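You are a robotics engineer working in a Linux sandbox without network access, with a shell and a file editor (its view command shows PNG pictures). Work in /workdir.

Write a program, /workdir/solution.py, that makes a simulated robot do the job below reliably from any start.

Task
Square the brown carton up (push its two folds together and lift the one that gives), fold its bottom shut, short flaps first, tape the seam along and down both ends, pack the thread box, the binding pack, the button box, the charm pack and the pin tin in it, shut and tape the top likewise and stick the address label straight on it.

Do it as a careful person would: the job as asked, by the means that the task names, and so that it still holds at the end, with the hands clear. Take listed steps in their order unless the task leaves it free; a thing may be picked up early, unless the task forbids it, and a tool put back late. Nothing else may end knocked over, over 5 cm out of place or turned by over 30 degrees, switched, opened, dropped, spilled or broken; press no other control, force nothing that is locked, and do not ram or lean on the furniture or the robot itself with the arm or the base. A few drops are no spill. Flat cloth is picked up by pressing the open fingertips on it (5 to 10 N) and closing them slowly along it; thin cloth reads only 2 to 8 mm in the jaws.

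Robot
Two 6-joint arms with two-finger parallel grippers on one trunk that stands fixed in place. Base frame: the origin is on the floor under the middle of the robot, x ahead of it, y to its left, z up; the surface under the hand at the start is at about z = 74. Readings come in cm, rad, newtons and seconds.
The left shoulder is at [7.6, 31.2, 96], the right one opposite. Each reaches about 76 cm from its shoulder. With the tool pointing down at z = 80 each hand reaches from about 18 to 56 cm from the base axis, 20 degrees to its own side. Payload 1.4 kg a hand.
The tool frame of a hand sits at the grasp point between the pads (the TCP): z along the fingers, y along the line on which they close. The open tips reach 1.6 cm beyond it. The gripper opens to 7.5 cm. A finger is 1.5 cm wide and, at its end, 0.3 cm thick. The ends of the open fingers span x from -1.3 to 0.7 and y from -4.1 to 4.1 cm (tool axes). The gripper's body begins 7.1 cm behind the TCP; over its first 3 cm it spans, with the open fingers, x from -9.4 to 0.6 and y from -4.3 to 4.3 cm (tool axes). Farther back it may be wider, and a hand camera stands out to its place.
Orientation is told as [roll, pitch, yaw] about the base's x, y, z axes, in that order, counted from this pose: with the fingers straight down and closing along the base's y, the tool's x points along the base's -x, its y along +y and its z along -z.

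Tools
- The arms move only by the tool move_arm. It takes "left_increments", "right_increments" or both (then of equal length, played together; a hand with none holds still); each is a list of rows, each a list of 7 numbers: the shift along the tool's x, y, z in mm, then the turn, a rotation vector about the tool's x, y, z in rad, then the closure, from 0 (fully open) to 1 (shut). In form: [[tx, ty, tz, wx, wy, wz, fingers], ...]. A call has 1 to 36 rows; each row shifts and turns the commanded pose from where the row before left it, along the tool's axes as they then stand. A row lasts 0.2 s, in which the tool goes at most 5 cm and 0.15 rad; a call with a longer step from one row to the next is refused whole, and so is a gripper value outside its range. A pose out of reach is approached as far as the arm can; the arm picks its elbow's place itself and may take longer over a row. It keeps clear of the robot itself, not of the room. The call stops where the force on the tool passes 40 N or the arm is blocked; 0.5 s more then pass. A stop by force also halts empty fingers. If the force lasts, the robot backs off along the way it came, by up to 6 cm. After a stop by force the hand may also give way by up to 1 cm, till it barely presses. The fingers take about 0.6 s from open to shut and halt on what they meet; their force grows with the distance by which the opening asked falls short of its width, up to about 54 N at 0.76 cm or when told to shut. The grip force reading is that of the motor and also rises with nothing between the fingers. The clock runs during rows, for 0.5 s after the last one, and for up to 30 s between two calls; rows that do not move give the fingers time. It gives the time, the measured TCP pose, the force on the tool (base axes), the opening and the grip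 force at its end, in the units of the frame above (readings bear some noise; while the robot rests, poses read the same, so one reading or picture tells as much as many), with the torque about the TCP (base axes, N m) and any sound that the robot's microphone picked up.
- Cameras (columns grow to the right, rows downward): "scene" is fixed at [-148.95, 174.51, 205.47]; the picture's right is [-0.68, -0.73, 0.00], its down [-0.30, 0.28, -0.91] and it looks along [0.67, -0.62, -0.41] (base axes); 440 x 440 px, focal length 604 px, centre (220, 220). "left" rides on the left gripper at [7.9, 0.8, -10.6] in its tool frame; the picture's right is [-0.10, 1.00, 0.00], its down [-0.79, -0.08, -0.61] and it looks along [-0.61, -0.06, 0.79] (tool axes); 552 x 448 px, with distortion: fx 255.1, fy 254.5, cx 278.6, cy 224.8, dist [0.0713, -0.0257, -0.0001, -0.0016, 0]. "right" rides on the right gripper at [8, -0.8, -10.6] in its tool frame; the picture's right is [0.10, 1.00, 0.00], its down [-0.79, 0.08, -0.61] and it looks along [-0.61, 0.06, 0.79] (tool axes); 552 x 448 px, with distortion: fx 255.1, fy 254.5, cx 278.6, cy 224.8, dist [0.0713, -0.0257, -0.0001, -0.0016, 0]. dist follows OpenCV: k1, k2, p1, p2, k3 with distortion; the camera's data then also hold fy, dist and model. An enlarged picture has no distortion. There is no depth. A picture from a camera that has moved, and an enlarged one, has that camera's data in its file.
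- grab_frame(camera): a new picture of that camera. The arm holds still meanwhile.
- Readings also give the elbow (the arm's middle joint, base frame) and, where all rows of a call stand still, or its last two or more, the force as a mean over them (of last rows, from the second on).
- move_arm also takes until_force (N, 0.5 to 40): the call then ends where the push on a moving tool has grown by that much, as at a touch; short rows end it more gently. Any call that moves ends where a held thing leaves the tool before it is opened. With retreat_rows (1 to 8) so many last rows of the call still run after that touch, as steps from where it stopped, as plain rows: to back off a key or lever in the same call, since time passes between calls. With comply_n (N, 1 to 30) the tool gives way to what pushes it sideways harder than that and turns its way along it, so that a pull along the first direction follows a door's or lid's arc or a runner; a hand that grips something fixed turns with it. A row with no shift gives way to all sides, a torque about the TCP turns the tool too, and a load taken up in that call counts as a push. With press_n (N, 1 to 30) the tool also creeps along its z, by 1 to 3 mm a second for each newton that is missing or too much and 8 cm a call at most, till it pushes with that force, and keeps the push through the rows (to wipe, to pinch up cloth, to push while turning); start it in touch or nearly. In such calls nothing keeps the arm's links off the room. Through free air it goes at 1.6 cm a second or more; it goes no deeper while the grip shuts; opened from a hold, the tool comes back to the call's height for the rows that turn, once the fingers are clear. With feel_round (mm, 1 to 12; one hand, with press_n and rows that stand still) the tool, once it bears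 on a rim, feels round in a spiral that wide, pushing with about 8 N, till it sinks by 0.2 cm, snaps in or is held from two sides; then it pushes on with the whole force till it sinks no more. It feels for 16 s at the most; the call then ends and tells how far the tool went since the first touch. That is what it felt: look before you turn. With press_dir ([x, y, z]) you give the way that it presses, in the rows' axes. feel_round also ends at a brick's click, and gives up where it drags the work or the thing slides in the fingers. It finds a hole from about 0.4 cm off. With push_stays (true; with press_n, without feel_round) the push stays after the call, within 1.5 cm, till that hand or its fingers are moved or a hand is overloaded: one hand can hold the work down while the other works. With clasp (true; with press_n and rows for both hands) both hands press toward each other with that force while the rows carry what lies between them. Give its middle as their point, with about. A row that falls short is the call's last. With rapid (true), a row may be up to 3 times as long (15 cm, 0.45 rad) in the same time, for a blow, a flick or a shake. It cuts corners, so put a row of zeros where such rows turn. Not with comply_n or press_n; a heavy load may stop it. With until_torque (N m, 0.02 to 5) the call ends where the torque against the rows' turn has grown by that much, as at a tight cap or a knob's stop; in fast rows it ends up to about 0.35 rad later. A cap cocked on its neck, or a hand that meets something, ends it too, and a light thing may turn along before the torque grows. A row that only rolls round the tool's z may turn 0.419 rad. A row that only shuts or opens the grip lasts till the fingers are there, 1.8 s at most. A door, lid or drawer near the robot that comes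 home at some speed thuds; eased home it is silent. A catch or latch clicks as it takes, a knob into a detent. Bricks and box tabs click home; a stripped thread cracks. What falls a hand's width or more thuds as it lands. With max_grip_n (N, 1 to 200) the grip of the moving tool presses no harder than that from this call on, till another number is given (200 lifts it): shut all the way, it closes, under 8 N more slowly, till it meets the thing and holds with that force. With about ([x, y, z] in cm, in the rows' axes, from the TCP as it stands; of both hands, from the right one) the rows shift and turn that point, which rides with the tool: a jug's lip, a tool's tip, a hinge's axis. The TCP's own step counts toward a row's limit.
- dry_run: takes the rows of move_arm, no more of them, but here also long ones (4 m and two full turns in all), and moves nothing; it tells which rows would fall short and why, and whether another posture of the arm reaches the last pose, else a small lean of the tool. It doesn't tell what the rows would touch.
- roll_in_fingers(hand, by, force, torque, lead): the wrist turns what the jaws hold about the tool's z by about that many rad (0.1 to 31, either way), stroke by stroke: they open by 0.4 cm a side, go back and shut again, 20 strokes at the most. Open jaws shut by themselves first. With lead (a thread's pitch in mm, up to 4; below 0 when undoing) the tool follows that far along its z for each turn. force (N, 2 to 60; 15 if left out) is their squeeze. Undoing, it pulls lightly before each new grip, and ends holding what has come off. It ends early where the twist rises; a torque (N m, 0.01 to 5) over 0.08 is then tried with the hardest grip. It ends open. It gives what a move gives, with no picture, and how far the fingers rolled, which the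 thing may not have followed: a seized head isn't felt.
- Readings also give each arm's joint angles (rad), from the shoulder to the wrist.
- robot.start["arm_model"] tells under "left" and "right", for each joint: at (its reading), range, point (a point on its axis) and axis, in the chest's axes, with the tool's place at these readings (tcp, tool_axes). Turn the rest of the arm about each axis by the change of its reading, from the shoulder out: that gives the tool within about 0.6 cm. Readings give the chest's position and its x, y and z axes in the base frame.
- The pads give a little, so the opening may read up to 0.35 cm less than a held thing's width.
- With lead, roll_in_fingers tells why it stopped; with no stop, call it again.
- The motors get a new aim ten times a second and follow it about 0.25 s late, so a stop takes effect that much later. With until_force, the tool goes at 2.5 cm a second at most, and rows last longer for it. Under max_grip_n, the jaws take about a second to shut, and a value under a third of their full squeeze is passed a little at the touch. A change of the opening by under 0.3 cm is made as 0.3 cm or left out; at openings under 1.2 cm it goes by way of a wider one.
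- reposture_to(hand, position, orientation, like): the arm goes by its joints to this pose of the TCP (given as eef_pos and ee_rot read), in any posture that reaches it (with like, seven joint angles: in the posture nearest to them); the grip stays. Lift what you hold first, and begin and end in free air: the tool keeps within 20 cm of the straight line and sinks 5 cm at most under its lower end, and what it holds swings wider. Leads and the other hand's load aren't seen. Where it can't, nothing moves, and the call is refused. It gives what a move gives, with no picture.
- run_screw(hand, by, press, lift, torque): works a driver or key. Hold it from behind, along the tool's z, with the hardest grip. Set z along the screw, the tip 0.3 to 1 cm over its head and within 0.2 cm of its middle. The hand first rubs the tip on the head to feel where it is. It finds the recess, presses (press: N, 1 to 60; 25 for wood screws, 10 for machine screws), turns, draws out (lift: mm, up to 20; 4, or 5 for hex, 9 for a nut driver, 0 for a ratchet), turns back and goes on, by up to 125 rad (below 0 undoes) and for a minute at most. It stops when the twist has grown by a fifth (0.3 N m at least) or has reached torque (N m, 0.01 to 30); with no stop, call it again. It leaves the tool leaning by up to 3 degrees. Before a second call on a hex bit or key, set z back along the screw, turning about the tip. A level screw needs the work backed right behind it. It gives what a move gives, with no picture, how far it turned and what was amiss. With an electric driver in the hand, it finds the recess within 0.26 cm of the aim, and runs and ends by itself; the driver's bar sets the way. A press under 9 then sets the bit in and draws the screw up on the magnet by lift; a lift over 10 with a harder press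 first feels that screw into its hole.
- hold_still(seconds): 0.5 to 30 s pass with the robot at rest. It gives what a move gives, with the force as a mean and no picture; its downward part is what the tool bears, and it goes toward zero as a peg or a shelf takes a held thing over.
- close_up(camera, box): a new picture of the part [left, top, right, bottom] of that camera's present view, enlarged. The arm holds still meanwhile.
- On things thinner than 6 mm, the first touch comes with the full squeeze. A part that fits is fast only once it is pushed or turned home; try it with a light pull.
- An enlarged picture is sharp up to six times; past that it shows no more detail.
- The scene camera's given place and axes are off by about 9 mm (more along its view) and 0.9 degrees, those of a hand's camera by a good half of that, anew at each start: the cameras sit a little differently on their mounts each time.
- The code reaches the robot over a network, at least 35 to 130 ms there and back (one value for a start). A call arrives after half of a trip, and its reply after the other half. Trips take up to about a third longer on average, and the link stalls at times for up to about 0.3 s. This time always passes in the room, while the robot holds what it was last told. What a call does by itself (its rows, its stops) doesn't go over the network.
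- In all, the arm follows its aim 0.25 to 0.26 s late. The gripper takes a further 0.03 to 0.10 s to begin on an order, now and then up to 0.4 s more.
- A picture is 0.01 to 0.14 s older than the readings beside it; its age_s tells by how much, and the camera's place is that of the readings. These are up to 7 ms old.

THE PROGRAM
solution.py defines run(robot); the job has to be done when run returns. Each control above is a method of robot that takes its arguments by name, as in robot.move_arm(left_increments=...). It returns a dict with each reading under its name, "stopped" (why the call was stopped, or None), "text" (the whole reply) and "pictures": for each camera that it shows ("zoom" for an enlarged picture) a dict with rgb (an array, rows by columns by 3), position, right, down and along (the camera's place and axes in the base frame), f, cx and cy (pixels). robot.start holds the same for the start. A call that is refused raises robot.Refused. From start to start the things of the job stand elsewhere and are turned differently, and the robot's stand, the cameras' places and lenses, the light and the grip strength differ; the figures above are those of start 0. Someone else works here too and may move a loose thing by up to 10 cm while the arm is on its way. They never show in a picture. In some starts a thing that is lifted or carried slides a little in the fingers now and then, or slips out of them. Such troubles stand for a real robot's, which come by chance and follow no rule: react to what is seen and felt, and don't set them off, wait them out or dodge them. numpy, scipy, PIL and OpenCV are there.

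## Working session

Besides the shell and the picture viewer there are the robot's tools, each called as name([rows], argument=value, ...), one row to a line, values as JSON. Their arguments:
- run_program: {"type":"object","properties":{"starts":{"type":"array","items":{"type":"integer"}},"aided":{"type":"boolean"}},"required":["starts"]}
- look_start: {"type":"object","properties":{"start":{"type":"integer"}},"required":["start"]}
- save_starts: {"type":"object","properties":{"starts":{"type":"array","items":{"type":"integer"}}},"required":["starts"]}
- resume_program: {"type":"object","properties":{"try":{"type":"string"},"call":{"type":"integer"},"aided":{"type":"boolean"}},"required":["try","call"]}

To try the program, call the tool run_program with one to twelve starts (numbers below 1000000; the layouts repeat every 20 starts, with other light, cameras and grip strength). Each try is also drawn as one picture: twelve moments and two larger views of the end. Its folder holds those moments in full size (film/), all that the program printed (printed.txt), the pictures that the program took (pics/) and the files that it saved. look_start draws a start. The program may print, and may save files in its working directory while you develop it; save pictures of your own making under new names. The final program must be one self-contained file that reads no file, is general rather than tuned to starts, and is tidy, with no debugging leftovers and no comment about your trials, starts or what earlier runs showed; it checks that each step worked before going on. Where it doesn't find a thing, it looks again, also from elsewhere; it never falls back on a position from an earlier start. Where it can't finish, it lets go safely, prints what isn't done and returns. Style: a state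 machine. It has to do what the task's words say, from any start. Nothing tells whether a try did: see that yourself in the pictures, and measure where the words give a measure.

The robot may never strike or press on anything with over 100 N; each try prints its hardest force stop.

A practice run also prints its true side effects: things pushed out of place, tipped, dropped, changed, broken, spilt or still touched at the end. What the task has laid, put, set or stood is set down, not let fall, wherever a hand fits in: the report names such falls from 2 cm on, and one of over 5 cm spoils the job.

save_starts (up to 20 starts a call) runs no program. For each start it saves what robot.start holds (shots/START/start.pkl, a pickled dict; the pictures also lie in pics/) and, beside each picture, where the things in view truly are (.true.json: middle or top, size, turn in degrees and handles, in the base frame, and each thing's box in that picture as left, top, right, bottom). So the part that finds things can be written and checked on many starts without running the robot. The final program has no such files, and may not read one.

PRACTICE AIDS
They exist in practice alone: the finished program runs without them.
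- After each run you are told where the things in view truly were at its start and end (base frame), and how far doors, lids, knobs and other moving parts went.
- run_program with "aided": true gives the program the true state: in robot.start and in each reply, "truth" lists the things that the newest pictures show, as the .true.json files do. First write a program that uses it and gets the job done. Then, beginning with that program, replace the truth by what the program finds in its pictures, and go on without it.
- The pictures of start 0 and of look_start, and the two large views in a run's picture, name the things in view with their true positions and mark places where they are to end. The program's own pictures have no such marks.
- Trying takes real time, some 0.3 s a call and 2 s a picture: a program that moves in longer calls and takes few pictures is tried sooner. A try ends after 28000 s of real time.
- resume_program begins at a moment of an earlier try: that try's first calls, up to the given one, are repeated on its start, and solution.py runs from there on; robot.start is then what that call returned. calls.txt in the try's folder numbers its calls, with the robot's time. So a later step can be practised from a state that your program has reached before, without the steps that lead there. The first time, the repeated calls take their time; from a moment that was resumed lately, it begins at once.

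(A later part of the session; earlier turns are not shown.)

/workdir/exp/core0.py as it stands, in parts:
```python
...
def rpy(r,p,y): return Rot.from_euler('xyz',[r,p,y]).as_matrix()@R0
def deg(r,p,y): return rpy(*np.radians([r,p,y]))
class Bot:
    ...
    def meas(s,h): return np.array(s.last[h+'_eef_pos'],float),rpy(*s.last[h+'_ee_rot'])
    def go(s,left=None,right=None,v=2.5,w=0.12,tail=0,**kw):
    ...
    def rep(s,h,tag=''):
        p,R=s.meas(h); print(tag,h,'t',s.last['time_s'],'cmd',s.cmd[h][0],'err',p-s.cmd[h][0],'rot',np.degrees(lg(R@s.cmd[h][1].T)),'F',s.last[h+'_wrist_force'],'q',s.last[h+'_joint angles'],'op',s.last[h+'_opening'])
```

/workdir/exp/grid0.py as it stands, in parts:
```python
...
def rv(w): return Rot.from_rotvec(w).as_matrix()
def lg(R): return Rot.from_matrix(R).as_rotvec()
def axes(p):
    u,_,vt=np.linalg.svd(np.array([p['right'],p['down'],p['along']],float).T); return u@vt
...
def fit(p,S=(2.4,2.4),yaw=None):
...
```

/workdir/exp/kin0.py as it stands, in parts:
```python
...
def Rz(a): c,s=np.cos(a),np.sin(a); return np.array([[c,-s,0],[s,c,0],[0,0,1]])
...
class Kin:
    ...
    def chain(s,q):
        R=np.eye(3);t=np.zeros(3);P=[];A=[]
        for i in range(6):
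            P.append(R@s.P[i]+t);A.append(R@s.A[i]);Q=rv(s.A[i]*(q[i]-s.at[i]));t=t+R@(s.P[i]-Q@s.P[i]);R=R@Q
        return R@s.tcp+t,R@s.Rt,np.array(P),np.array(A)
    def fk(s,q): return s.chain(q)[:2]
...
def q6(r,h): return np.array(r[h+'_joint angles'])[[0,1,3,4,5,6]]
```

```bash
cd /workdir; cat > exp/fitcal.py <<'E'
exec(open('exp/core0.py').read());exec(open('exp/kin0.py').read());exec(open('exp/grid0.py').read())
import pickle,os
from scipy.optimize import least_squares
def load(s):
    fn=f'/tmp/g{s}.pkl'
    if os.path.exists(fn): return pickle.load(open(fn,'rb'))
    D=pickle.load(open(f'runs/005_start{s}/log.pkl','rb'));out=[];prev={}
    for l in D['log']:
        p=l['pic'];h=l['h'];best=None;R=axes(p)
        for w in([0,0,0],[.05,0,0],[-.05,0,0],[0,.05,0],[0,-.05,0]):
            Q=rv(w)@R;pp=dict(p,right=Q[:,0],down=Q[:,1],along=Q[:,2])
            try: f=fit(pp,(2.4,2.4))
            except Exception: f=None
            if f and (best is None or sum(f['n'])>sum(best['n'])): best=f
            if best and best['frac']>0.8: break
        q=q6(l['read'],h);dq=q-prev.get(h,q);prev[h]=q
        if best and best['frac']>0.7 and min(best['n'])>300:
            out.append(dict(h=h,q=q,dq=dq,p=np.array(l['read'][h+'_eef_pos']),Rt=rpy(*l['read'][h+'_ee_rot']),C=p['position'],Rc=R,f=best,F=l['read'][h+'_wrist_force']))
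    pickle.dump((out,D['model']),open(fn,'wb'));return out,D['model']
if __name__=='__main__':
  for s in(16,0,4):
    O,M=load(s)
    for h in('right','left'):
        K=Kin(M[h]);o=[x for x in O if x['h']==h];ch=[K.chain(x['q']) for x in o]
        def res(v):
            out=[]
            for x,c in zip(o,ch):
                w=c[3].T@v[:6]+x['Rt']@v[6:9]
                out.append(np.degrees(lg(Rz(v[9])@x['f']['R']@(rv(w)@x['Rc']).T)))
            return np.r_[np.ravel(out),v[:9]*0.5]
        r=least_squares(res,np.r_[np.zeros(9),np.median([x['f']['yaw'] for x in o])],loss='soft_l1',f_scale=0.3);e=r.fun[:-9].reshape(-1,3)
        print(s,h,len(o),np.degrees(r.x),'rms',e.std(0))
        E=np.array([np.linalg.lstsq(c[3][[1,4,5]].T,ee,rcond=None)[0] for c,ee in zip(ch,e)])
        if s==16:
            for x,ee in sorted(zip(o,E),key=lambda a:a[0]['q'][4])[::2]: print('   ',x['q'],np.sign(x['dq']).astype(int),ee)
E
time python3 exp/fitcal.py
```

```text
16 right 33 [ 5.98 -0.27 -0.27 -0.27 -3.01 -0.8  -0.12 -0.52  0.74  6.79] rms [0.29 0.27 0.13]
    [-0.33  0.34  1.91  1.14  1.14 -0.78] [-1 -1  1 -1  1  1] [-1.09  0.09 -0.4 ]
    [0.13 0.18 2.05 0.95 1.16 0.33] [-1  1  1 -1 -1 -1] [-0.27  0.41 -0.08]
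    [-0.2   0.36  1.5   1.25  1.19 -0.82] [ 1 -1  1  1 -1 -1] [-0.06  0.08 -0.01]
    [-0.33  0.26  1.67  0.77  1.3  -0.25] [ 1  1 -1  1 -1  1] [ 0.21 -0.03  0.15]
    [-0.62 -0.11  2.26  0.37  1.36 -1.32] [-1 -1  1 -1 -1 -1] [0.13 0.03 0.3 ]
    [-0.34  0.14  1.69  1.22  1.4  -0.49] [ 1 -1 -1  1 -1 -1] [-0.33 -0.03  0.24]
    [-0.2   0.44  1.72  0.8   1.53 -1.87] [ 0  1  1 -1  1 -1] [ 0.1   0.2  -0.16]
    [-0.59 -0.14  2.1   0.79  1.6  -0.95] [-1 -1 -1  1 -1  1] [ 0.17 -0.33  0.11]
    [-0.07  0.3   1.45  1.39  1.7  -0.48] [ 1  1 -1  1 -1  1] [-0.12 -0.06 -0.25]
    [-0.47  0.57  1.57  0.54  1.74 -0.11] [-1 -1  1 -1 -1 -1] [ 0.5  -0.36  0.21]
    [-0.33  0.75  1.13  1.22  1.79  0.28] [ 1  1 -1  1  1 -1] [ 0.18 -0.43  0.04]
    [ 0.29  0.15  1.98  0.65  1.82 -0.62] [ 1 -1  1 -1  1  1] [ 0.03  0.19 -0.  ]
    [-0.25  0.67  1.31  1.19  1.93 -0.73] [ 1  1 -1  1  1  1] [-0.07 -0.31  0.07]
    [-0.07  0.49  1.4   1.06  1.98 -0.92] [-1  1 -1  1  1 -1] [ 0.06 -0.13 -0.1 ]
    [-0.39  0.69  1.38  1.02  2.11 -0.79] [-1  1 -1 -1  1  1] [ 0.14 -0.42 -0.06]
    [ 0.22  0.06  2.25  0.25  2.17 -1.36] [-1 -1  1  1  1 -1] [-0.01  0.1  -0.07]
    [0.24 0.52 1.46 0.94 2.18 0.25] [ 1  1  1 -1  1  1] [0.1  0.02 0.11]
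16 left 36 [ 1.06 -0.54 -0.54 -0.54 -0.42 -7.97 -0.21 -0.25 -2.85 -1.61] rms [0.31 0.2  0.14]
    [-0.61 -0.13  2.26  0.89  0.81 -0.14] [-1 -1  1 -1 -1  1] [ 0.43 -0.59 -0.23]
    [-0.55  0.46  1.7   1.41  0.91 -0.77] [-1 -1  1  1 -1 -1] [-0.03 -0.17 -0.35]
    [-0.15  0.39  1.92  0.9   1.05  0.5 ] [-1  1 -1  1 -1  1] [-0.01 -0.11 -0.17]
    [-0.26  0.47  1.15  1.28  1.24  0.26] [0 0 0 0 0 0] [ 0.27 -0.28  0.08]
    [ 0.45  0.66  0.89  1.14  1.25 -0.85] [-1  1 -1 -1 -1 -1] [ 0.55  0.65 -0.15]
    [-0.21 -0.03  1.98  1.15  1.38 -0.25] [-1 -1  1 -1 -1  1] [-0.18 -0.18  0.1 ]
    [ 0.06 -0.08  2.08  0.91  1.44 -0.8 ] [-1 -1  1 -1 -1 -1] [-0.1   0.09  0.11]
    [ 0.49  0.28  1.37  1.42  1.49 -0.4 ] [ 1  1 -1  1 -1  1] [0.01 0.59 0.17]
    [0.35 0.78 1.22 0.86 1.54 1.43] [-1  1 -1  1 -1 -1] [ 0.16  0.1  -0.01]
    [0.41 0.27 1.57 1.4  1.55 1.6 ] [ 1  1 -1  1 -1  1] [-0.38  0.34  0.14]
    [0.27 0.01 2.28 0.26 1.62 0.41] [-1 -1  1 -1  1 -1] [ 0.07 -0.21 -0.08]
    [ 0.4  -0.12  2.39  0.42  1.64  0.5 ] [-1 -1  1 -1 -1 -1] [ 0.1  -0.03 -0.15]
    [0.69 0.25 1.99 0.75 1.64 1.95] [ 1  1  1 -1 -1  1] [0.02 0.35 0.08]
    [0.63 0.25 1.6  1.12 1.74 0.67] [ 1 -1 -1  1  1 -1] [ 0.05  0.09 -0.01]
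    [ 0.33  0.18  1.71  1.06  1.82 -0.8 ] [ 1  1 -1  1  1 -1] [-0.16  0.09  0.2 ]
    [ 0.52 -0.21  2.12  0.92  1.88  1.03] [ 1 -1  1  1  1  1] [-0.08 -0.09 -0.05]
    [ 0.56 -0.01  1.94  0.99  1.9  -0.01] [ 1  1 -1 -1  1  1] [-0.06  0.22 -0.02]
    [0.41 0.23 1.86 1.2  1.97 1.27] [-1 -1  1  1  1  1] [-0.48  0.01  0.11]
0 right 33 [ 9.03 -0.76 -0.76 -0.76 -0.07 -2.9  -0.1  -0.05  0.12  9.19] rms [0.26 0.14 0.12]
0 left 36 [-21.63  -0.06  -0.06  -0.06  -0.13 -12.52  -0.73   0.19 -12.78  21.48] rms [0.19 0.22 0.11]
4 right 35 [-28.42   0.38   0.38   0.38  -1.12   6.77   0.37  -0.45  -4.63 -28.2 ] rms [0.28 0.17 0.15]
4 left 36 [ 21.59  -0.59  -0.59  -0.59   0.22   0.7   -0.3   -0.49   2.83 -21.63] rms [0.26 0.19 0.12]
real	0m13.153s
user	0m12.211s
sys	0m1.100s
```

```bash
cd /workdir; cat > exp/fitcal2.py <<'E'
__name__='x';exec(open('exp/fitcal.py').read())
MASS=[0.3,1.3,0.9,0.4,0.4,0.65]
def grav(K,q):
    p,R,P,A=K.chain(q)
    com=[P[0],(P[1]+P[2])/2,(P[2]+P[3])/2,P[4],P[5]+R@[0,0,-3],p+R@[-4.0,0,-8]]
    return np.array([sum(A[j]@np.cross(com[i]-P[j],[0,0,-9.81*MASS[i]]) for i in range(j,6)) for j in range(6)])/100
def run(s,h,terms,S=2.4,show=False):
    O,M=load(s);K=Kin(M[h]);o=[x for x in O if x['h']==h];ch=[K.chain(x['q']) for x in o]
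    G=np.array([grav(K,x['q']) for x in o]);Q=np.array([x['q'] for x in o]);DQ=np.array([x['dq'] for x in o])
    feats={'off':np.ones_like(G),'grav':G,'sgn':np.tanh(G/0.03),'dir':np.sign(DQ),'sin':np.sin(Q),'cos':np.cos(Q),'lin':Q-Q.mean(0)}
    Fs=np.array([feats[t] for t in terms]);nt=len(terms)
    yaw0=np.median([x['f']['yaw'] for x in o])
    def pred(v):
        d=(Fs*v[10:].reshape(nt,1,6)).sum(0);Cs=[];Rs=[]
        for x,c,dd in zip(o,ch,d):
            p,R=K.fk(x['q']+dd);D=R@c[1].T
            Cs.append(x['p']+p-c[0]+D@(x['C']-x['p']+x['Rt']@v[3:6]));Rs.append(D@rv(x['Rt']@v[:3])@x['Rc'])
        return np.array(Cs),np.array(Rs)
    def res(v,use):
        Cs,Rs=pred(v);T=Rz(v[6]);sc=1+v[9]
        er=np.degrees(Rot.from_matrix(T@np.array([x['f']['R'] for x in o])@Rs.transpose(0,2,1)).as_rotvec())
        c=np.array([x['f']['c'] for x in o]);u=((Cs-[40,0,74])@T)/sc
        ep=c-u;ep[:,:2]=(ep[:,:2]-v[7:9]+1.2)%2.4-1.2
        return np.r_[er.ravel()/0.1,(ep*use).ravel()/0.06,v[:3]/0.01,v[3:6]/0.4,v[10:]/0.03],er,ep
    v=np.zeros(10+6*nt);v[6]=yaw0
    v=least_squares(lambda v:res(v,np.array([0,0,1]))[0],v).x
    best=None
    for d0 in(-.02,0,.02):
      for ds in(-0.02,0,0.02,0.04):
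        w=v.copy();w[9]=ds;w[10]+=d0;w[6]+=d0*-K.side;ep=res(w,1)[2];w[7:9]+=np.angle(np.exp(2j*np.pi*ep[:,:2]/2.4).sum(0))*2.4/2/np.pi
        cst=(res(w,1)[2][:,:2]**2).sum()
        if best is None or cst<best[0]: best=(cst,w)
    r=least_squares(lambda v:res(v,1)[0],best[1],loss='soft_l1',f_scale=2);v=r.x;_,er,ep=res(v,1)
    print(s,h,terms,'rot',er.std(0),'pos',ep.std(0),'S',round(2.4*(1+v[9]),3),'yaw',round(np.degrees(v[6]),2),'ph',v[7:9]%2.4,'mount',np.degrees(v[:3]),v[3:6])
    if show:
        for t,c in zip(terms,v[10:].reshape(nt,6)): print('      ',t,np.degrees(c))
    return v
import sys
if len(sys.argv)>1:
  for t in(['off'],['off','grav'],['off','grav','dir'],['off','grav','sgn'],['off','grav','sgn','dir'],['off','grav','sgn','dir','lin']):
    run(16,'right',t,show=len(t)>3);run(16,'left',t,show=len(t)>3)
E
time python3 exp/fitcal2.py 1
```

```text
16 right ['off'] rot [0.31 0.26 0.12] pos [0.06 0.08 0.1 ] S 2.541 yaw 1.32 ph [1.68 2.  ] mount [-0.1  -0.53  0.08] [ 0.3  -0.14 -0.43]
16 left ['off'] rot [0.3  0.21 0.14] pos [0.08 0.06 0.1 ] S 2.541 yaw 0.03 ph [0.57 0.3 ] mount [-0.25 -0.26  0.34] [ 0.08 -0.14 -0.92]
16 right ['off', 'grav'] rot [0.25 0.15 0.11] pos [0.06 0.08 0.1 ] S 2.54 yaw 1.57 ph [1.84 1.86] mount [-0.1  -0.53  0.08] [ 0.29 -0.14 -0.33]
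16 left ['off', 'grav'] rot [0.29 0.11 0.13] pos [0.05 0.05 0.1 ] S 2.538 yaw 0.46 ph [0.38 0.04] mount [-0.19 -0.21  0.37] [ 0.08 -0.14 -0.85]
16 right ['off', 'grav', 'dir'] rot [0.23 0.15 0.11] pos [0.06 0.07 0.1 ] S 2.539 yaw 1.31 ph [1.69 2.04] mount [-0.12 -0.5   0.07] [ 0.29 -0.13 -0.35]
16 left ['off', 'grav', 'dir'] rot [0.27 0.11 0.13] pos [0.05 0.05 0.09] S 2.538 yaw 0.67 ph [0.26 2.34] mount [-0.22 -0.22  0.37] [ 0.08 -0.14 -0.85]
16 right ['off', 'grav', 'sgn'] rot [0.25 0.07 0.1 ] pos [0.08 0.09 0.09] S 2.539 yaw 1.09 ph [1.62 2.14] mount [-0.11 -0.57  0.08] [ 0.29 -0.14 -0.33]
16 left ['off', 'grav', 'sgn'] rot [0.27 0.09 0.12] pos [0.05 0.05 0.1 ] S 2.538 yaw 0.36 ph [0.45 0.1 ] mount [-0.21 -0.24  0.35] [ 0.08 -0.14 -0.85]
16 right ['off', 'grav', 'sgn', 'dir'] rot [0.24 0.08 0.1 ] pos [0.08 0.07 0.08] S 2.538 yaw 1.11 ph [1.6  2.16] mount [-0.14 -0.55  0.07] [ 0.29 -0.13 -0.34]
       off [ 0.29 -0.44  0.09 -1.65 -2.89 -0.14]
       grav [-0.    0.06  0.08  0.34  0.61  0.  ]
       sgn [-0.   -0.44  0.09  0.43  0.04  0.23]
       dir [-0.08 -0.03 -0.01 -0.    0.06 -0.04]
16 left ['off', 'grav', 'sgn', 'dir'] rot [0.26 0.09 0.12] pos [0.05 0.05 0.09] S 2.538 yaw 0.6 ph [0.31 2.39] mount [-0.23 -0.24  0.36] [ 0.08 -0.14 -0.85]
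       off [-0.82 -0.11 -0.4  -1.62 -0.37 -4.42]
       grav [-0.    0.02  0.15  0.28 -1.52  0.02]
       sgn [ 0.   -0.11 -0.4   0.09  0.13  0.23]
       dir [-0.04  0.04  0.03  0.01 -0.11  0.01]
16 right ['off', 'grav', 'sgn', 'dir', 'lin'] rot [0.24 0.08 0.09] pos [0.07 0.07 0.08] S 2.541 yaw 1.09 ph [1.62 2.13] mount [-0.15 -0.53  0.07] [ 0.3  -0.13 -0.36]
       off [ 0.25 -0.91  0.44 -1.67 -2.81 -0.16]
       grav [-0.    0.18 -0.06  0.53  2.24  0.02]
       sgn [-0.   -0.91  0.44  0.38  0.04  0.27]
       dir [-0.1  -0.02 -0.   -0.01  0.07 -0.06]
       lin [ 0.19 -0.82  0.04  0.18  0.88  0.06]
16 left ['off', 'grav', 'sgn', 'dir', 'lin'] rot [0.26 0.09 0.12] pos [0.05 0.05 0.09] S 2.54 yaw 0.55 ph [0.35 0.03] mount [-0.24 -0.2   0.36] [ 0.1  -0.14 -0.86]
       off [-0.76 -0.21 -0.34 -1.63 -0.41 -4.41]
       grav [-0.    0.05  0.12  0.31 -0.27  0.05]
       sgn [-0.   -0.21 -0.34  0.09  0.13  0.24]
       dir [-0.04  0.04  0.03  0.02 -0.11  0.01]
       lin [ 0.07 -0.16  0.03  0.01  0.66 -0.04]
real	0m21.617s
user	0m24.938s
sys	0m0.044s
```

```bash
cd /workdir
python3 - <<'E'
exec(open('exp/core0.py').read());exec(open('exp/kin0.py').read())
import pickle
for s in(16,0,4):
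  D=pickle.load(open(f'runs/005_start{s}/log.pkl','rb'))
  for h in('right','left'):
    K=Kin(D['model'][h]);T=[];E=[]
    for l in D['log']:
        if l['h']!=h: continue
        r=l['read'];q=q6(r,h);p,R,P,A=K.chain(q);J=np.r_[np.cross(A,p-P).T/100,A.T]
        pm,Rm=np.array(r[h+'_eef_pos']),rpy(*r[h+'_ee_rot'])
        E.append(np.linalg.solve(J,np.r_[(pm-l['cmd'][0])/100,lg(Rm@l['cmd'][1].T)]));T.append(J.T@np.r_[r[h+'_wrist_force'],r[h+'_torque']])
    T=np.array(T);E=np.array(E)
    c=[np.polyfit(T[:,j],E[:,j],1) for j in range(6)]
    print(s,h,'kp',np.array([1/x[0] for x in c]),'off',np.degrees([x[1] for x in c]),'res',np.degrees([np.std(E[:,j]-np.polyval(c[j],T[:,j])) for j in range(6)]),'tau',T.std(0),T.mean(0))
E
```

```text
16 right kp [-3004.41  -284.27   786.47   602.86   693.39   305.91] off [ 0.07  0.01  0.05 -0.05  0.01 -0.01] res [0.23 0.35 0.49 0.36 0.17 0.25] tau [0.29 0.38 0.98 0.68 0.13 0.09] [-0.05  0.09  0.13  0.1   0.01  0.01]
16 left kp [  7455.16   -622.12    332.17  -1025.78   -189.22 -14891.23] off [-0.14 -0.1   0.09 -0.13 -0.07 -0.03] res [0.22 0.44 0.55 0.39 0.22 0.28] tau [0.36 0.44 1.05 0.72 0.11 0.11] [ 0.08  0.15  0.3   0.2  -0.01 -0.  ]
0 right kp [  250.96  -384.25   288.74  -531.82  -103.37 -1003.46] off [-0.08 -0.21  0.01  0.14 -0.19 -0.17] res [0.23 0.38 0.4  0.34 0.28 0.3 ] tau [0.44 0.48 1.13 0.83 0.14 0.12] [ 0.04  0.18  0.38  0.26 -0.   -0.03]
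0 left kp [-1396.1   -595.51 -5687.81   555.17  -182.92    81.16] off [-0.03  0.13 -0.4   0.36  0.05 -0.02] res [0.15 0.41 0.66 0.42 0.25 0.29] tau [0.46 0.49 1.18 0.88 0.1  0.15] [ 0.08  0.09  0.26  0.25  0.01 -0.01]
4 right kp [-456.45 -110.2   264.56 -451.68  681.6   129.72] off [-0.08  0.06  0.12 -0.24 -0.03 -0.08] res [0.25 0.31 0.32 0.29 0.2  0.25] tau [0.43 0.38 1.08 0.72 0.13 0.08] [-0.01  0.12  0.33  0.22 -0.   -0.  ]
4 left kp [  833.61  -466.71  1205.42   393.67  -159.16 10938.17] off [ 0.17  0.05 -0.15  0.22  0.08  0.1 ] res [0.21 0.37 0.59 0.36 0.21 0.23] tau [0.41 0.51 1.12 0.82 0.13 0.1 ] [ 0.07  0.16  0.18  0.13 -0.02 -0.01]
```

```bash
cd /workdir; cat > exp/e3.py <<'E'
import builtins
def print(*a):
    with open('log.txt','a') as f: builtins.print(*a,file=f)
def run(robot):
    b=Bot(robot);R=deg(0,0,0);h='right'
    b.go(right=((36,-60,92),R,1),v=4)
    b.go(right=((36,-60,78),R,1));b.rep(h)
    for t in range(2):
        b.last=robot.hold_still(seconds=1);b.rep(h,'hold')
    for z in(76.5,76,75.5,75,74.5,74,73.5,73):
        b.go(right=((36,-60,z),R,1),tail=2);b.rep(h)
        if b.last['stopped']:break
    for t in range(2):
        b.last=robot.hold_still(seconds=2);b.rep(h,'hold')
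    b.go(right=((36,-60,79),R,1));b.rep(h,'up')
    b.cmd[h]=b.meas(h)
    for f in(2,4,8):
        b.go(right=((36,-60,73),R,1),v=0.4,until_force=f);b.rep(h,'until');print(b.last['text'][:300].split('left_eef')[0])
        b.cmd[h]=b.meas(h)
        b.go(right=(b.cmd[h][0],R,1),tail=3);b.rep(h,'stay')
        b.go(right=((36,-60,79),R,1));b.rep(h,'up')
    b.go(right=((36,-60,76),R,1));b.rep(h,'near')
    b.go(right=((36,-60,76),R,1),tail=10,press_n=6);b.rep(h,'press');print(b.last['text'].replace('\n','|'))
    b.cmd[h]=b.meas(h)
    b.go(right=((36,-60,79),R,1));b.rep(h,'up')
    b.go(right=((36,-60,85),R,1));b.rep(h,'up')
    b.last=robot.reposture_to(hand=h,position=[36,-60,86],orientation=[0,0,0]);b.cmd[h]=(np.array([36,-60,86.]),R);b.rep(h,'repost')
    b.go(right=((36,-60,80),R,1));b.rep(h,'dn')
    for g in(0.9,0.7,0.5,0.2,0):
        b.go(right=((36,-60,80),R,g));b.rep(h,f'g{g}')
E
cat exp/core0.py exp/kin0.py exp/e3.py > solution.py
```

```text
(no output)
```

run_program(starts=[12])

```text
start 12: the program ran to its end; ended at 52 s after 35 calls; force stops 0; side effects: none; picture: runs/006_start12/film.png
truly, at the start (base frame, cm): thread box middle [56.0, 25.0, 76.1], turned -90.0 degrees; brown carton inside top [35.0, -8.5, 82.3], turned -90.0 degrees; binding pack middle [47.0, 25.0, 75.6], turned -90.0 degrees; button box middle [38.0, 26.0, 75.9], turned -90.0 degrees; charm pack middle [53.0, 14.3, 75.8], turned -90.0 degrees; pin tin middle [41.0, 14.5, 75.7], turned -90.0 degrees; address label middle [59.9, -31.0, 81.5], turned -90.0 degrees; brown carton left bottom flap middle [30.8, -5.0, 74.8], turned to 0.0 degrees (shut 90.0, open 0.0); brown carton front bottom flap middle [30.4, -8.5, 74.2], turned to 0.0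 degrees (shut 90.0, open 0.0); brown carton left wall middle [39.5, -5.0, 74.8], turned to 2.0 degrees (shut 90.0, open 0.0); brown carton back bottom flap middle [30.4, -24.5, 75.1], turned to 0.0 degrees (shut 90.0, open 0.0); brown carton back wall middle [39.5, -24.5, 75.1], turned to 178.0 degrees (shut 90.0, open 0.0); brown carton left top flap middle [48.2, -5.0, 74.8], turned to 0.0 degrees (shut 90.0, open 0.0); brown carton front top flap middle [48.6, -8.5, 74.2], turned to 0.0 degrees (shut 90.0, open 0.0); brown carton right bottom flap middle [30.8, -28.0, 74.5], turned to -0.0 degrees (shut 90.0, open 0.0); brown carton right wall middle [39.5, -28.0, 74.5], turned to 2.0 degrees (shut 90.0, open 0.0)
truly, at the end (base frame, cm): thread box middle [56.0, 25.0, 76.1], turned -90.0 degrees; brown carton inside top [35.0, -8.5, 82.3], turned -90.0 degrees; binding pack middle [47.0, 25.0, 75.6], turned -90.0 degrees; button box middle [38.0, 26.0, 75.9], turned -90.0 degrees; charm pack middle [53.0, 14.3, 75.8], turned -90.0 degrees; pin tin middle [41.0, 14.5, 75.7], turned -90.0 degrees; address label middle [59.9, -31.0, 81.5], turned -90.0 degrees; red tape gun middle [44.9, -47.0, 76.9], turned 0.0 degrees; brown carton right wall middle [39.5, -28.0, 74.5], turned to 2.0 degrees (shut 90.0, open 0.0); brown carton right bottom flap middle [30.8, -28.0, 74.5], turned to -0.0 degrees (shut 90.0, open 0.0); brown carton right top flap middle [48.2, -28.0, 74.5], turned to -0.0 degrees (shut 90.0, open 0.0); brown carton back wall middle [39.5, -24.5, 75.1], turned to 178.0 degrees (shut 90.0, open 0.0); brown carton back bottom flap middle [30.4, -24.5, 75.1], turned to 0.0 degrees (shut 90.0, open 0.0); brown carton back top flap middle [48.6, -24.5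, 75.1], turned to 0.0 degrees (shut 90.0, open 0.0); label feeder middle [62.5, -31.0, 77.7], turned -90.0 degrees; order board middle [47.0, 20.5, 74.3], turned -90.0 degrees
truly, parts that move: brown carton left bottom flap turns from 90 (shut) to 0 (open) degrees: 0 at the start, 0 to 0 on the way, 0 at the end; brown carton front bottom flap turns from 90 (shut) to 0 (open) degrees: 0 at the start, 0 to 0 on the way, 0 at the end; brown carton left wall turns from 90 (shut) to 0 (open) degrees: 2 at the start, 2 to 2 on the way, 2 at the end; brown carton back bottom flap turns from 90 (shut) to 0 (open) degrees: 0 at the start, 0 to 0 on the way, 0 at the end; brown carton back wall turns from 90 (shut) to 0 (open) degrees: 178 at the start, 178 to 178 on the way, 178 at the end; brown carton left top flap turns from 90 (shut) to 0 (open) degrees: 0 at the start, 0 to 0 on the way, 0 at the end; brown carton front top flap turns from 90 (shut) to 0 (open) degrees: 0 at the start, 0 to 0 on the way, 0 at the end; brown carton right bottom flap turns from 90 (shut) to 0 (open) degrees: -0 at the start, -0 to -0 on the way, -0 at the end
```

```bash
cd /workdir; sed 's/ q \[.*\] op/ op/' runs/006_start12/log.txt
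```

```text
 right t 5.0 cmd [ 36. -60.  78.] err [ 0.02 -0.17  0.27] rot [-0.57  0.17  0.12] F [-2.3, 1.1, 1.1] op 0.0
hold right t 6.7 cmd [ 36. -60.  78.] err [ 0.   -0.2   0.28] rot [-0.57  0.17  0.12] F [-0.5, 0.4, 0.9] op 0.0
hold right t 8.3 cmd [ 36. -60.  78.] err [ 0.   -0.19  0.28] rot [-0.57  0.17  0.12] F [0.3, -0.5, 0.6] op 0.0
 right t 9.5 cmd [ 36.  -60.   76.5] err [-0.07 -0.07  0.19] rot [-0.52  0.29  0.12] F [0.9, 1.0, 0.4] op 0.0
 right t 10.8 cmd [ 36. -60.  76.] err [-0.05 -0.17  0.32] rot [-0.57  0.17  0.12] F [-0.2, 0.0, 0.8] op 0.0
 right t 12.0 cmd [ 36.  -60.   75.5] err [-0.03 -0.14  0.31] rot [-0.52  0.29  0.12] F [-1.6, 0.2, 1.5] op 0.0
 right t 13.2 cmd [ 36. -60.  75.] err [-0.03 -0.17  0.78] rot [-0.57  0.17  0.12] F [-1.1, 0.8, 1.7] op 0.0
 right t 14.5 cmd [ 36.  -60.   74.5] err [-0.06 -0.2   1.24] rot [-0.57  0.17  0.12] F [0.2, -0.3, 4.7] op 0.0
 right t 15.7 cmd [ 36. -60.  74.] err [-0.08 -0.21  1.71] rot [-0.57  0.17  0.  ] F [-1.3, 1.7, 6.2] op 0.0
 right t 17.0 cmd [ 36.  -60.   73.5] err [-0.04 -0.18  2.19] rot [-0.57  0.17  0.12] F [-0.7, 0.7, 8.1] op 0.0
 right t 18.2 cmd [ 36. -60.  73.] err [-0.03 -0.17  2.67] rot [-0.57  0.17  0.  ] F [-1.9, 0.9, 9.3] op 0.0
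hold right t 20.9 cmd [ 36. -60.  73.] err [-0.03 -0.17  2.67] rot [-0.57  0.17  0.  ] F [-0.5, 0.1, 10.8] op 0.0
hold right t 23.5 cmd [ 36. -60.  73.] err [-0.03 -0.18  2.67] rot [-0.57  0.29  0.  ] F [-1.1, 0.3, 9.6] op 0.0
up right t 24.8 cmd [ 36. -60.  79.] err [-0.32  0.04 -0.25] rot [-0.11  0.8  -0.11] F [-2.9, 3.1, -0.2] op 0.0
STOP stopped in row 3 (right hand): the force on the tool changed by as much as was asked; the commanded pose now lies on the row's line, as far along as the tool got
until right t 26.0 cmd [ 36. -60.  73.] err [-0.06  0.02  5.76] rot [-0.17  0.17  0.  ] F [2.3, -1.6, -0.8] op 0.0
time_s: 26.0

stay right t 27.4 cmd [ 35.94 -59.98  78.76] err [-0.04  0.08  0.01] rot [ 0.11  0.17 -0.  ] F [-1.7, -0.2, 0.4] op 0.0
up right t 28.2 cmd [ 36. -60.  79.] err [0.   0.01 0.  ] rot [ 0.11  0.06 -0.11] F [3.9, -2.5, -1.9] op 0.0
STOP stopped in row 6 (right hand): the force on the tool changed by as much as was asked; the commanded pose now lies on the row's line, as far along as the tool got
until right t 30.0 cmd [ 36. -60.  73.] err [0.08 0.08 4.8 ] rot [-0.    0.17  0.11] F [4.4, -3.7, -1.3] op 0.0
time_s: 30.0

stay right t 31.4 cmd [ 36.08 -59.92  77.8 ] err [-0.2   0.06 -0.16] rot [ 0.17  0.17 -0.  ] F [1.7, -1.4, 0.5] op 0.0
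up right t 32.3 cmd [ 36. -60.  79.] err [-0.19  0.15 -0.2 ] rot [ 0.17  0.17 -0.11] F [0.4, -1.1, -1.6] op 0.0
STOP stopped in row 13 (right hand): the force on the tool changed by as much as was asked; the commanded pose now lies on the row's line, as far along as the tool got
until right t 35.6 cmd [ 36. -60.  73.] err [0.   0.01 2.83] rot [-0.06  0.    0.  ] F [-0.1, -0.7, 1.6] op 0.0
time_s: 35.6

stay right t 37.0 cmd [ 36.   -59.99  75.83] err [ 0.   -0.02  0.03] rot [ 0.17 -0.11  0.  ] F [-0.9, 0.9, 0.5] op 0.0
up right t 38.0 cmd [ 36. -60.  79.] err [-0.11  0.07 -0.4 ] rot [ 0.52  0.11 -0.  ] F [0.0, 0.6, -1.3] op 0.0
near right t 39.1 cmd [ 36. -60.  76.] err [ 0.17 -0.18  0.22] rot [ 0.  -0.4  0. ] F [-1.2, 0.6, 0.4] op 0.0
press right t 41.9 cmd [ 36. -60.  76.] err [ 0.18 -0.19 -0.31] rot [-0.11 -0.52 -0.  ] F [-1.3, 0.5, 5.5] op 0.0
time_s: 41.9|left_eef_pos: [32.05, 53.04, 95.67]|left_ee_rot: [0.012, 0.0, 0.0]|left_wrist_force: [0.7, 0.1, 0.3]|left_mean force: [-0.05, 0.09, -0.09]|left_torque: [-0.07, -0.02, -0.04]|left_opening: 7.5|left_grasp_force: 0.0|left_joint angles: [-0.644, 0.422, 0.0, 1.405, 1.307, 1.581, -0.642]|left_elbow: [16.2, 37.69, 120.09]|right_eef_pos: [36.18, -60.19, 75.69]|right_ee_rot: [-0.002, -0.009, 0.0]|right_wrist_force: [-1.3, 0.5, 5.5]|right_mean force: [-1.65, 1.38, 4.59]|right_torque: [0.02, -0.09, 0.02]|right_opening: 0.0|right_grasp_force: 34.7|right_joint angles: [-0.719, 0.944, 0.0, 1.351, 0.84, 1.566, -0.721]|right_elbow: [23.61, -45.41, 111.5]|right joints allow a turn about the tool's z of: [2.793, -1.222]|chest position: [-0.01, 0.01, 95.98]|chest axes: [[1.0, 0.0, 0.0001], [0.0, 1.0, -0.0001], [-0.0001, 0.0001, 1.0]]
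up right t 43.0 cmd [ 36. -60.  79.] err [-0.33  0.24 -2.01] rot [ 0.8   0.52 -0.  ] F [-2.2, 2.3, 0.1] op 0.0
up right t 44.2 cmd [ 36. -60.  85.] err [-0.18  0.15 -1.96] rot [0.63 0.4  0.11] F [0.0, -0.2, -1.2] op 0.0
repost right t 45.1 cmd [ 36. -60.  86.] err [-0.06  0.17 -0.28] rot [0.63 0.4  0.11] F [-3.2, 3.0, -1.2] op 0.0
dn right t 46.3 cmd [ 36. -60.  80.] err [0.01 0.   0.15] rot [-0.23 -0.29  0.11] F [-2.9, 1.3, 1.1] op 0.0
g0.9 right t 47.4 cmd [ 36. -60.  80.] err [-0.09  0.07  0.01] rot [0.   0.   0.11] F [-0.6, 1.1, 0.0] op 0.8
g0.7 right t 48.4 cmd [ 36. -60.  80.] err [-0.07  0.03  0.01] rot [ 0.   -0.11  0.11] F [-1.2, 0.2, -0.3] op 2.2
g0.5 right t 49.4 cmd [ 36. -60.  80.] err [-0.01  0.03  0.01] rot [-0.11 -0.11  0.11] F [0.7, -0.7, 0.6] op 3.7
g0.2 right t 50.5 cmd [ 36. -60.  80.] err [-0.02  0.    0.  ] rot [-0.11 -0.17  0.11] F [-0.5, -0.3, -0.1] op 6.0
g0 right t 51.5 cmd [ 36. -60.  80.] err [-0.02 -0.01  0.  ] rot [-0.11 -0.17  0.11] F [0.2, -0.8, 0.6] op 7.5
```

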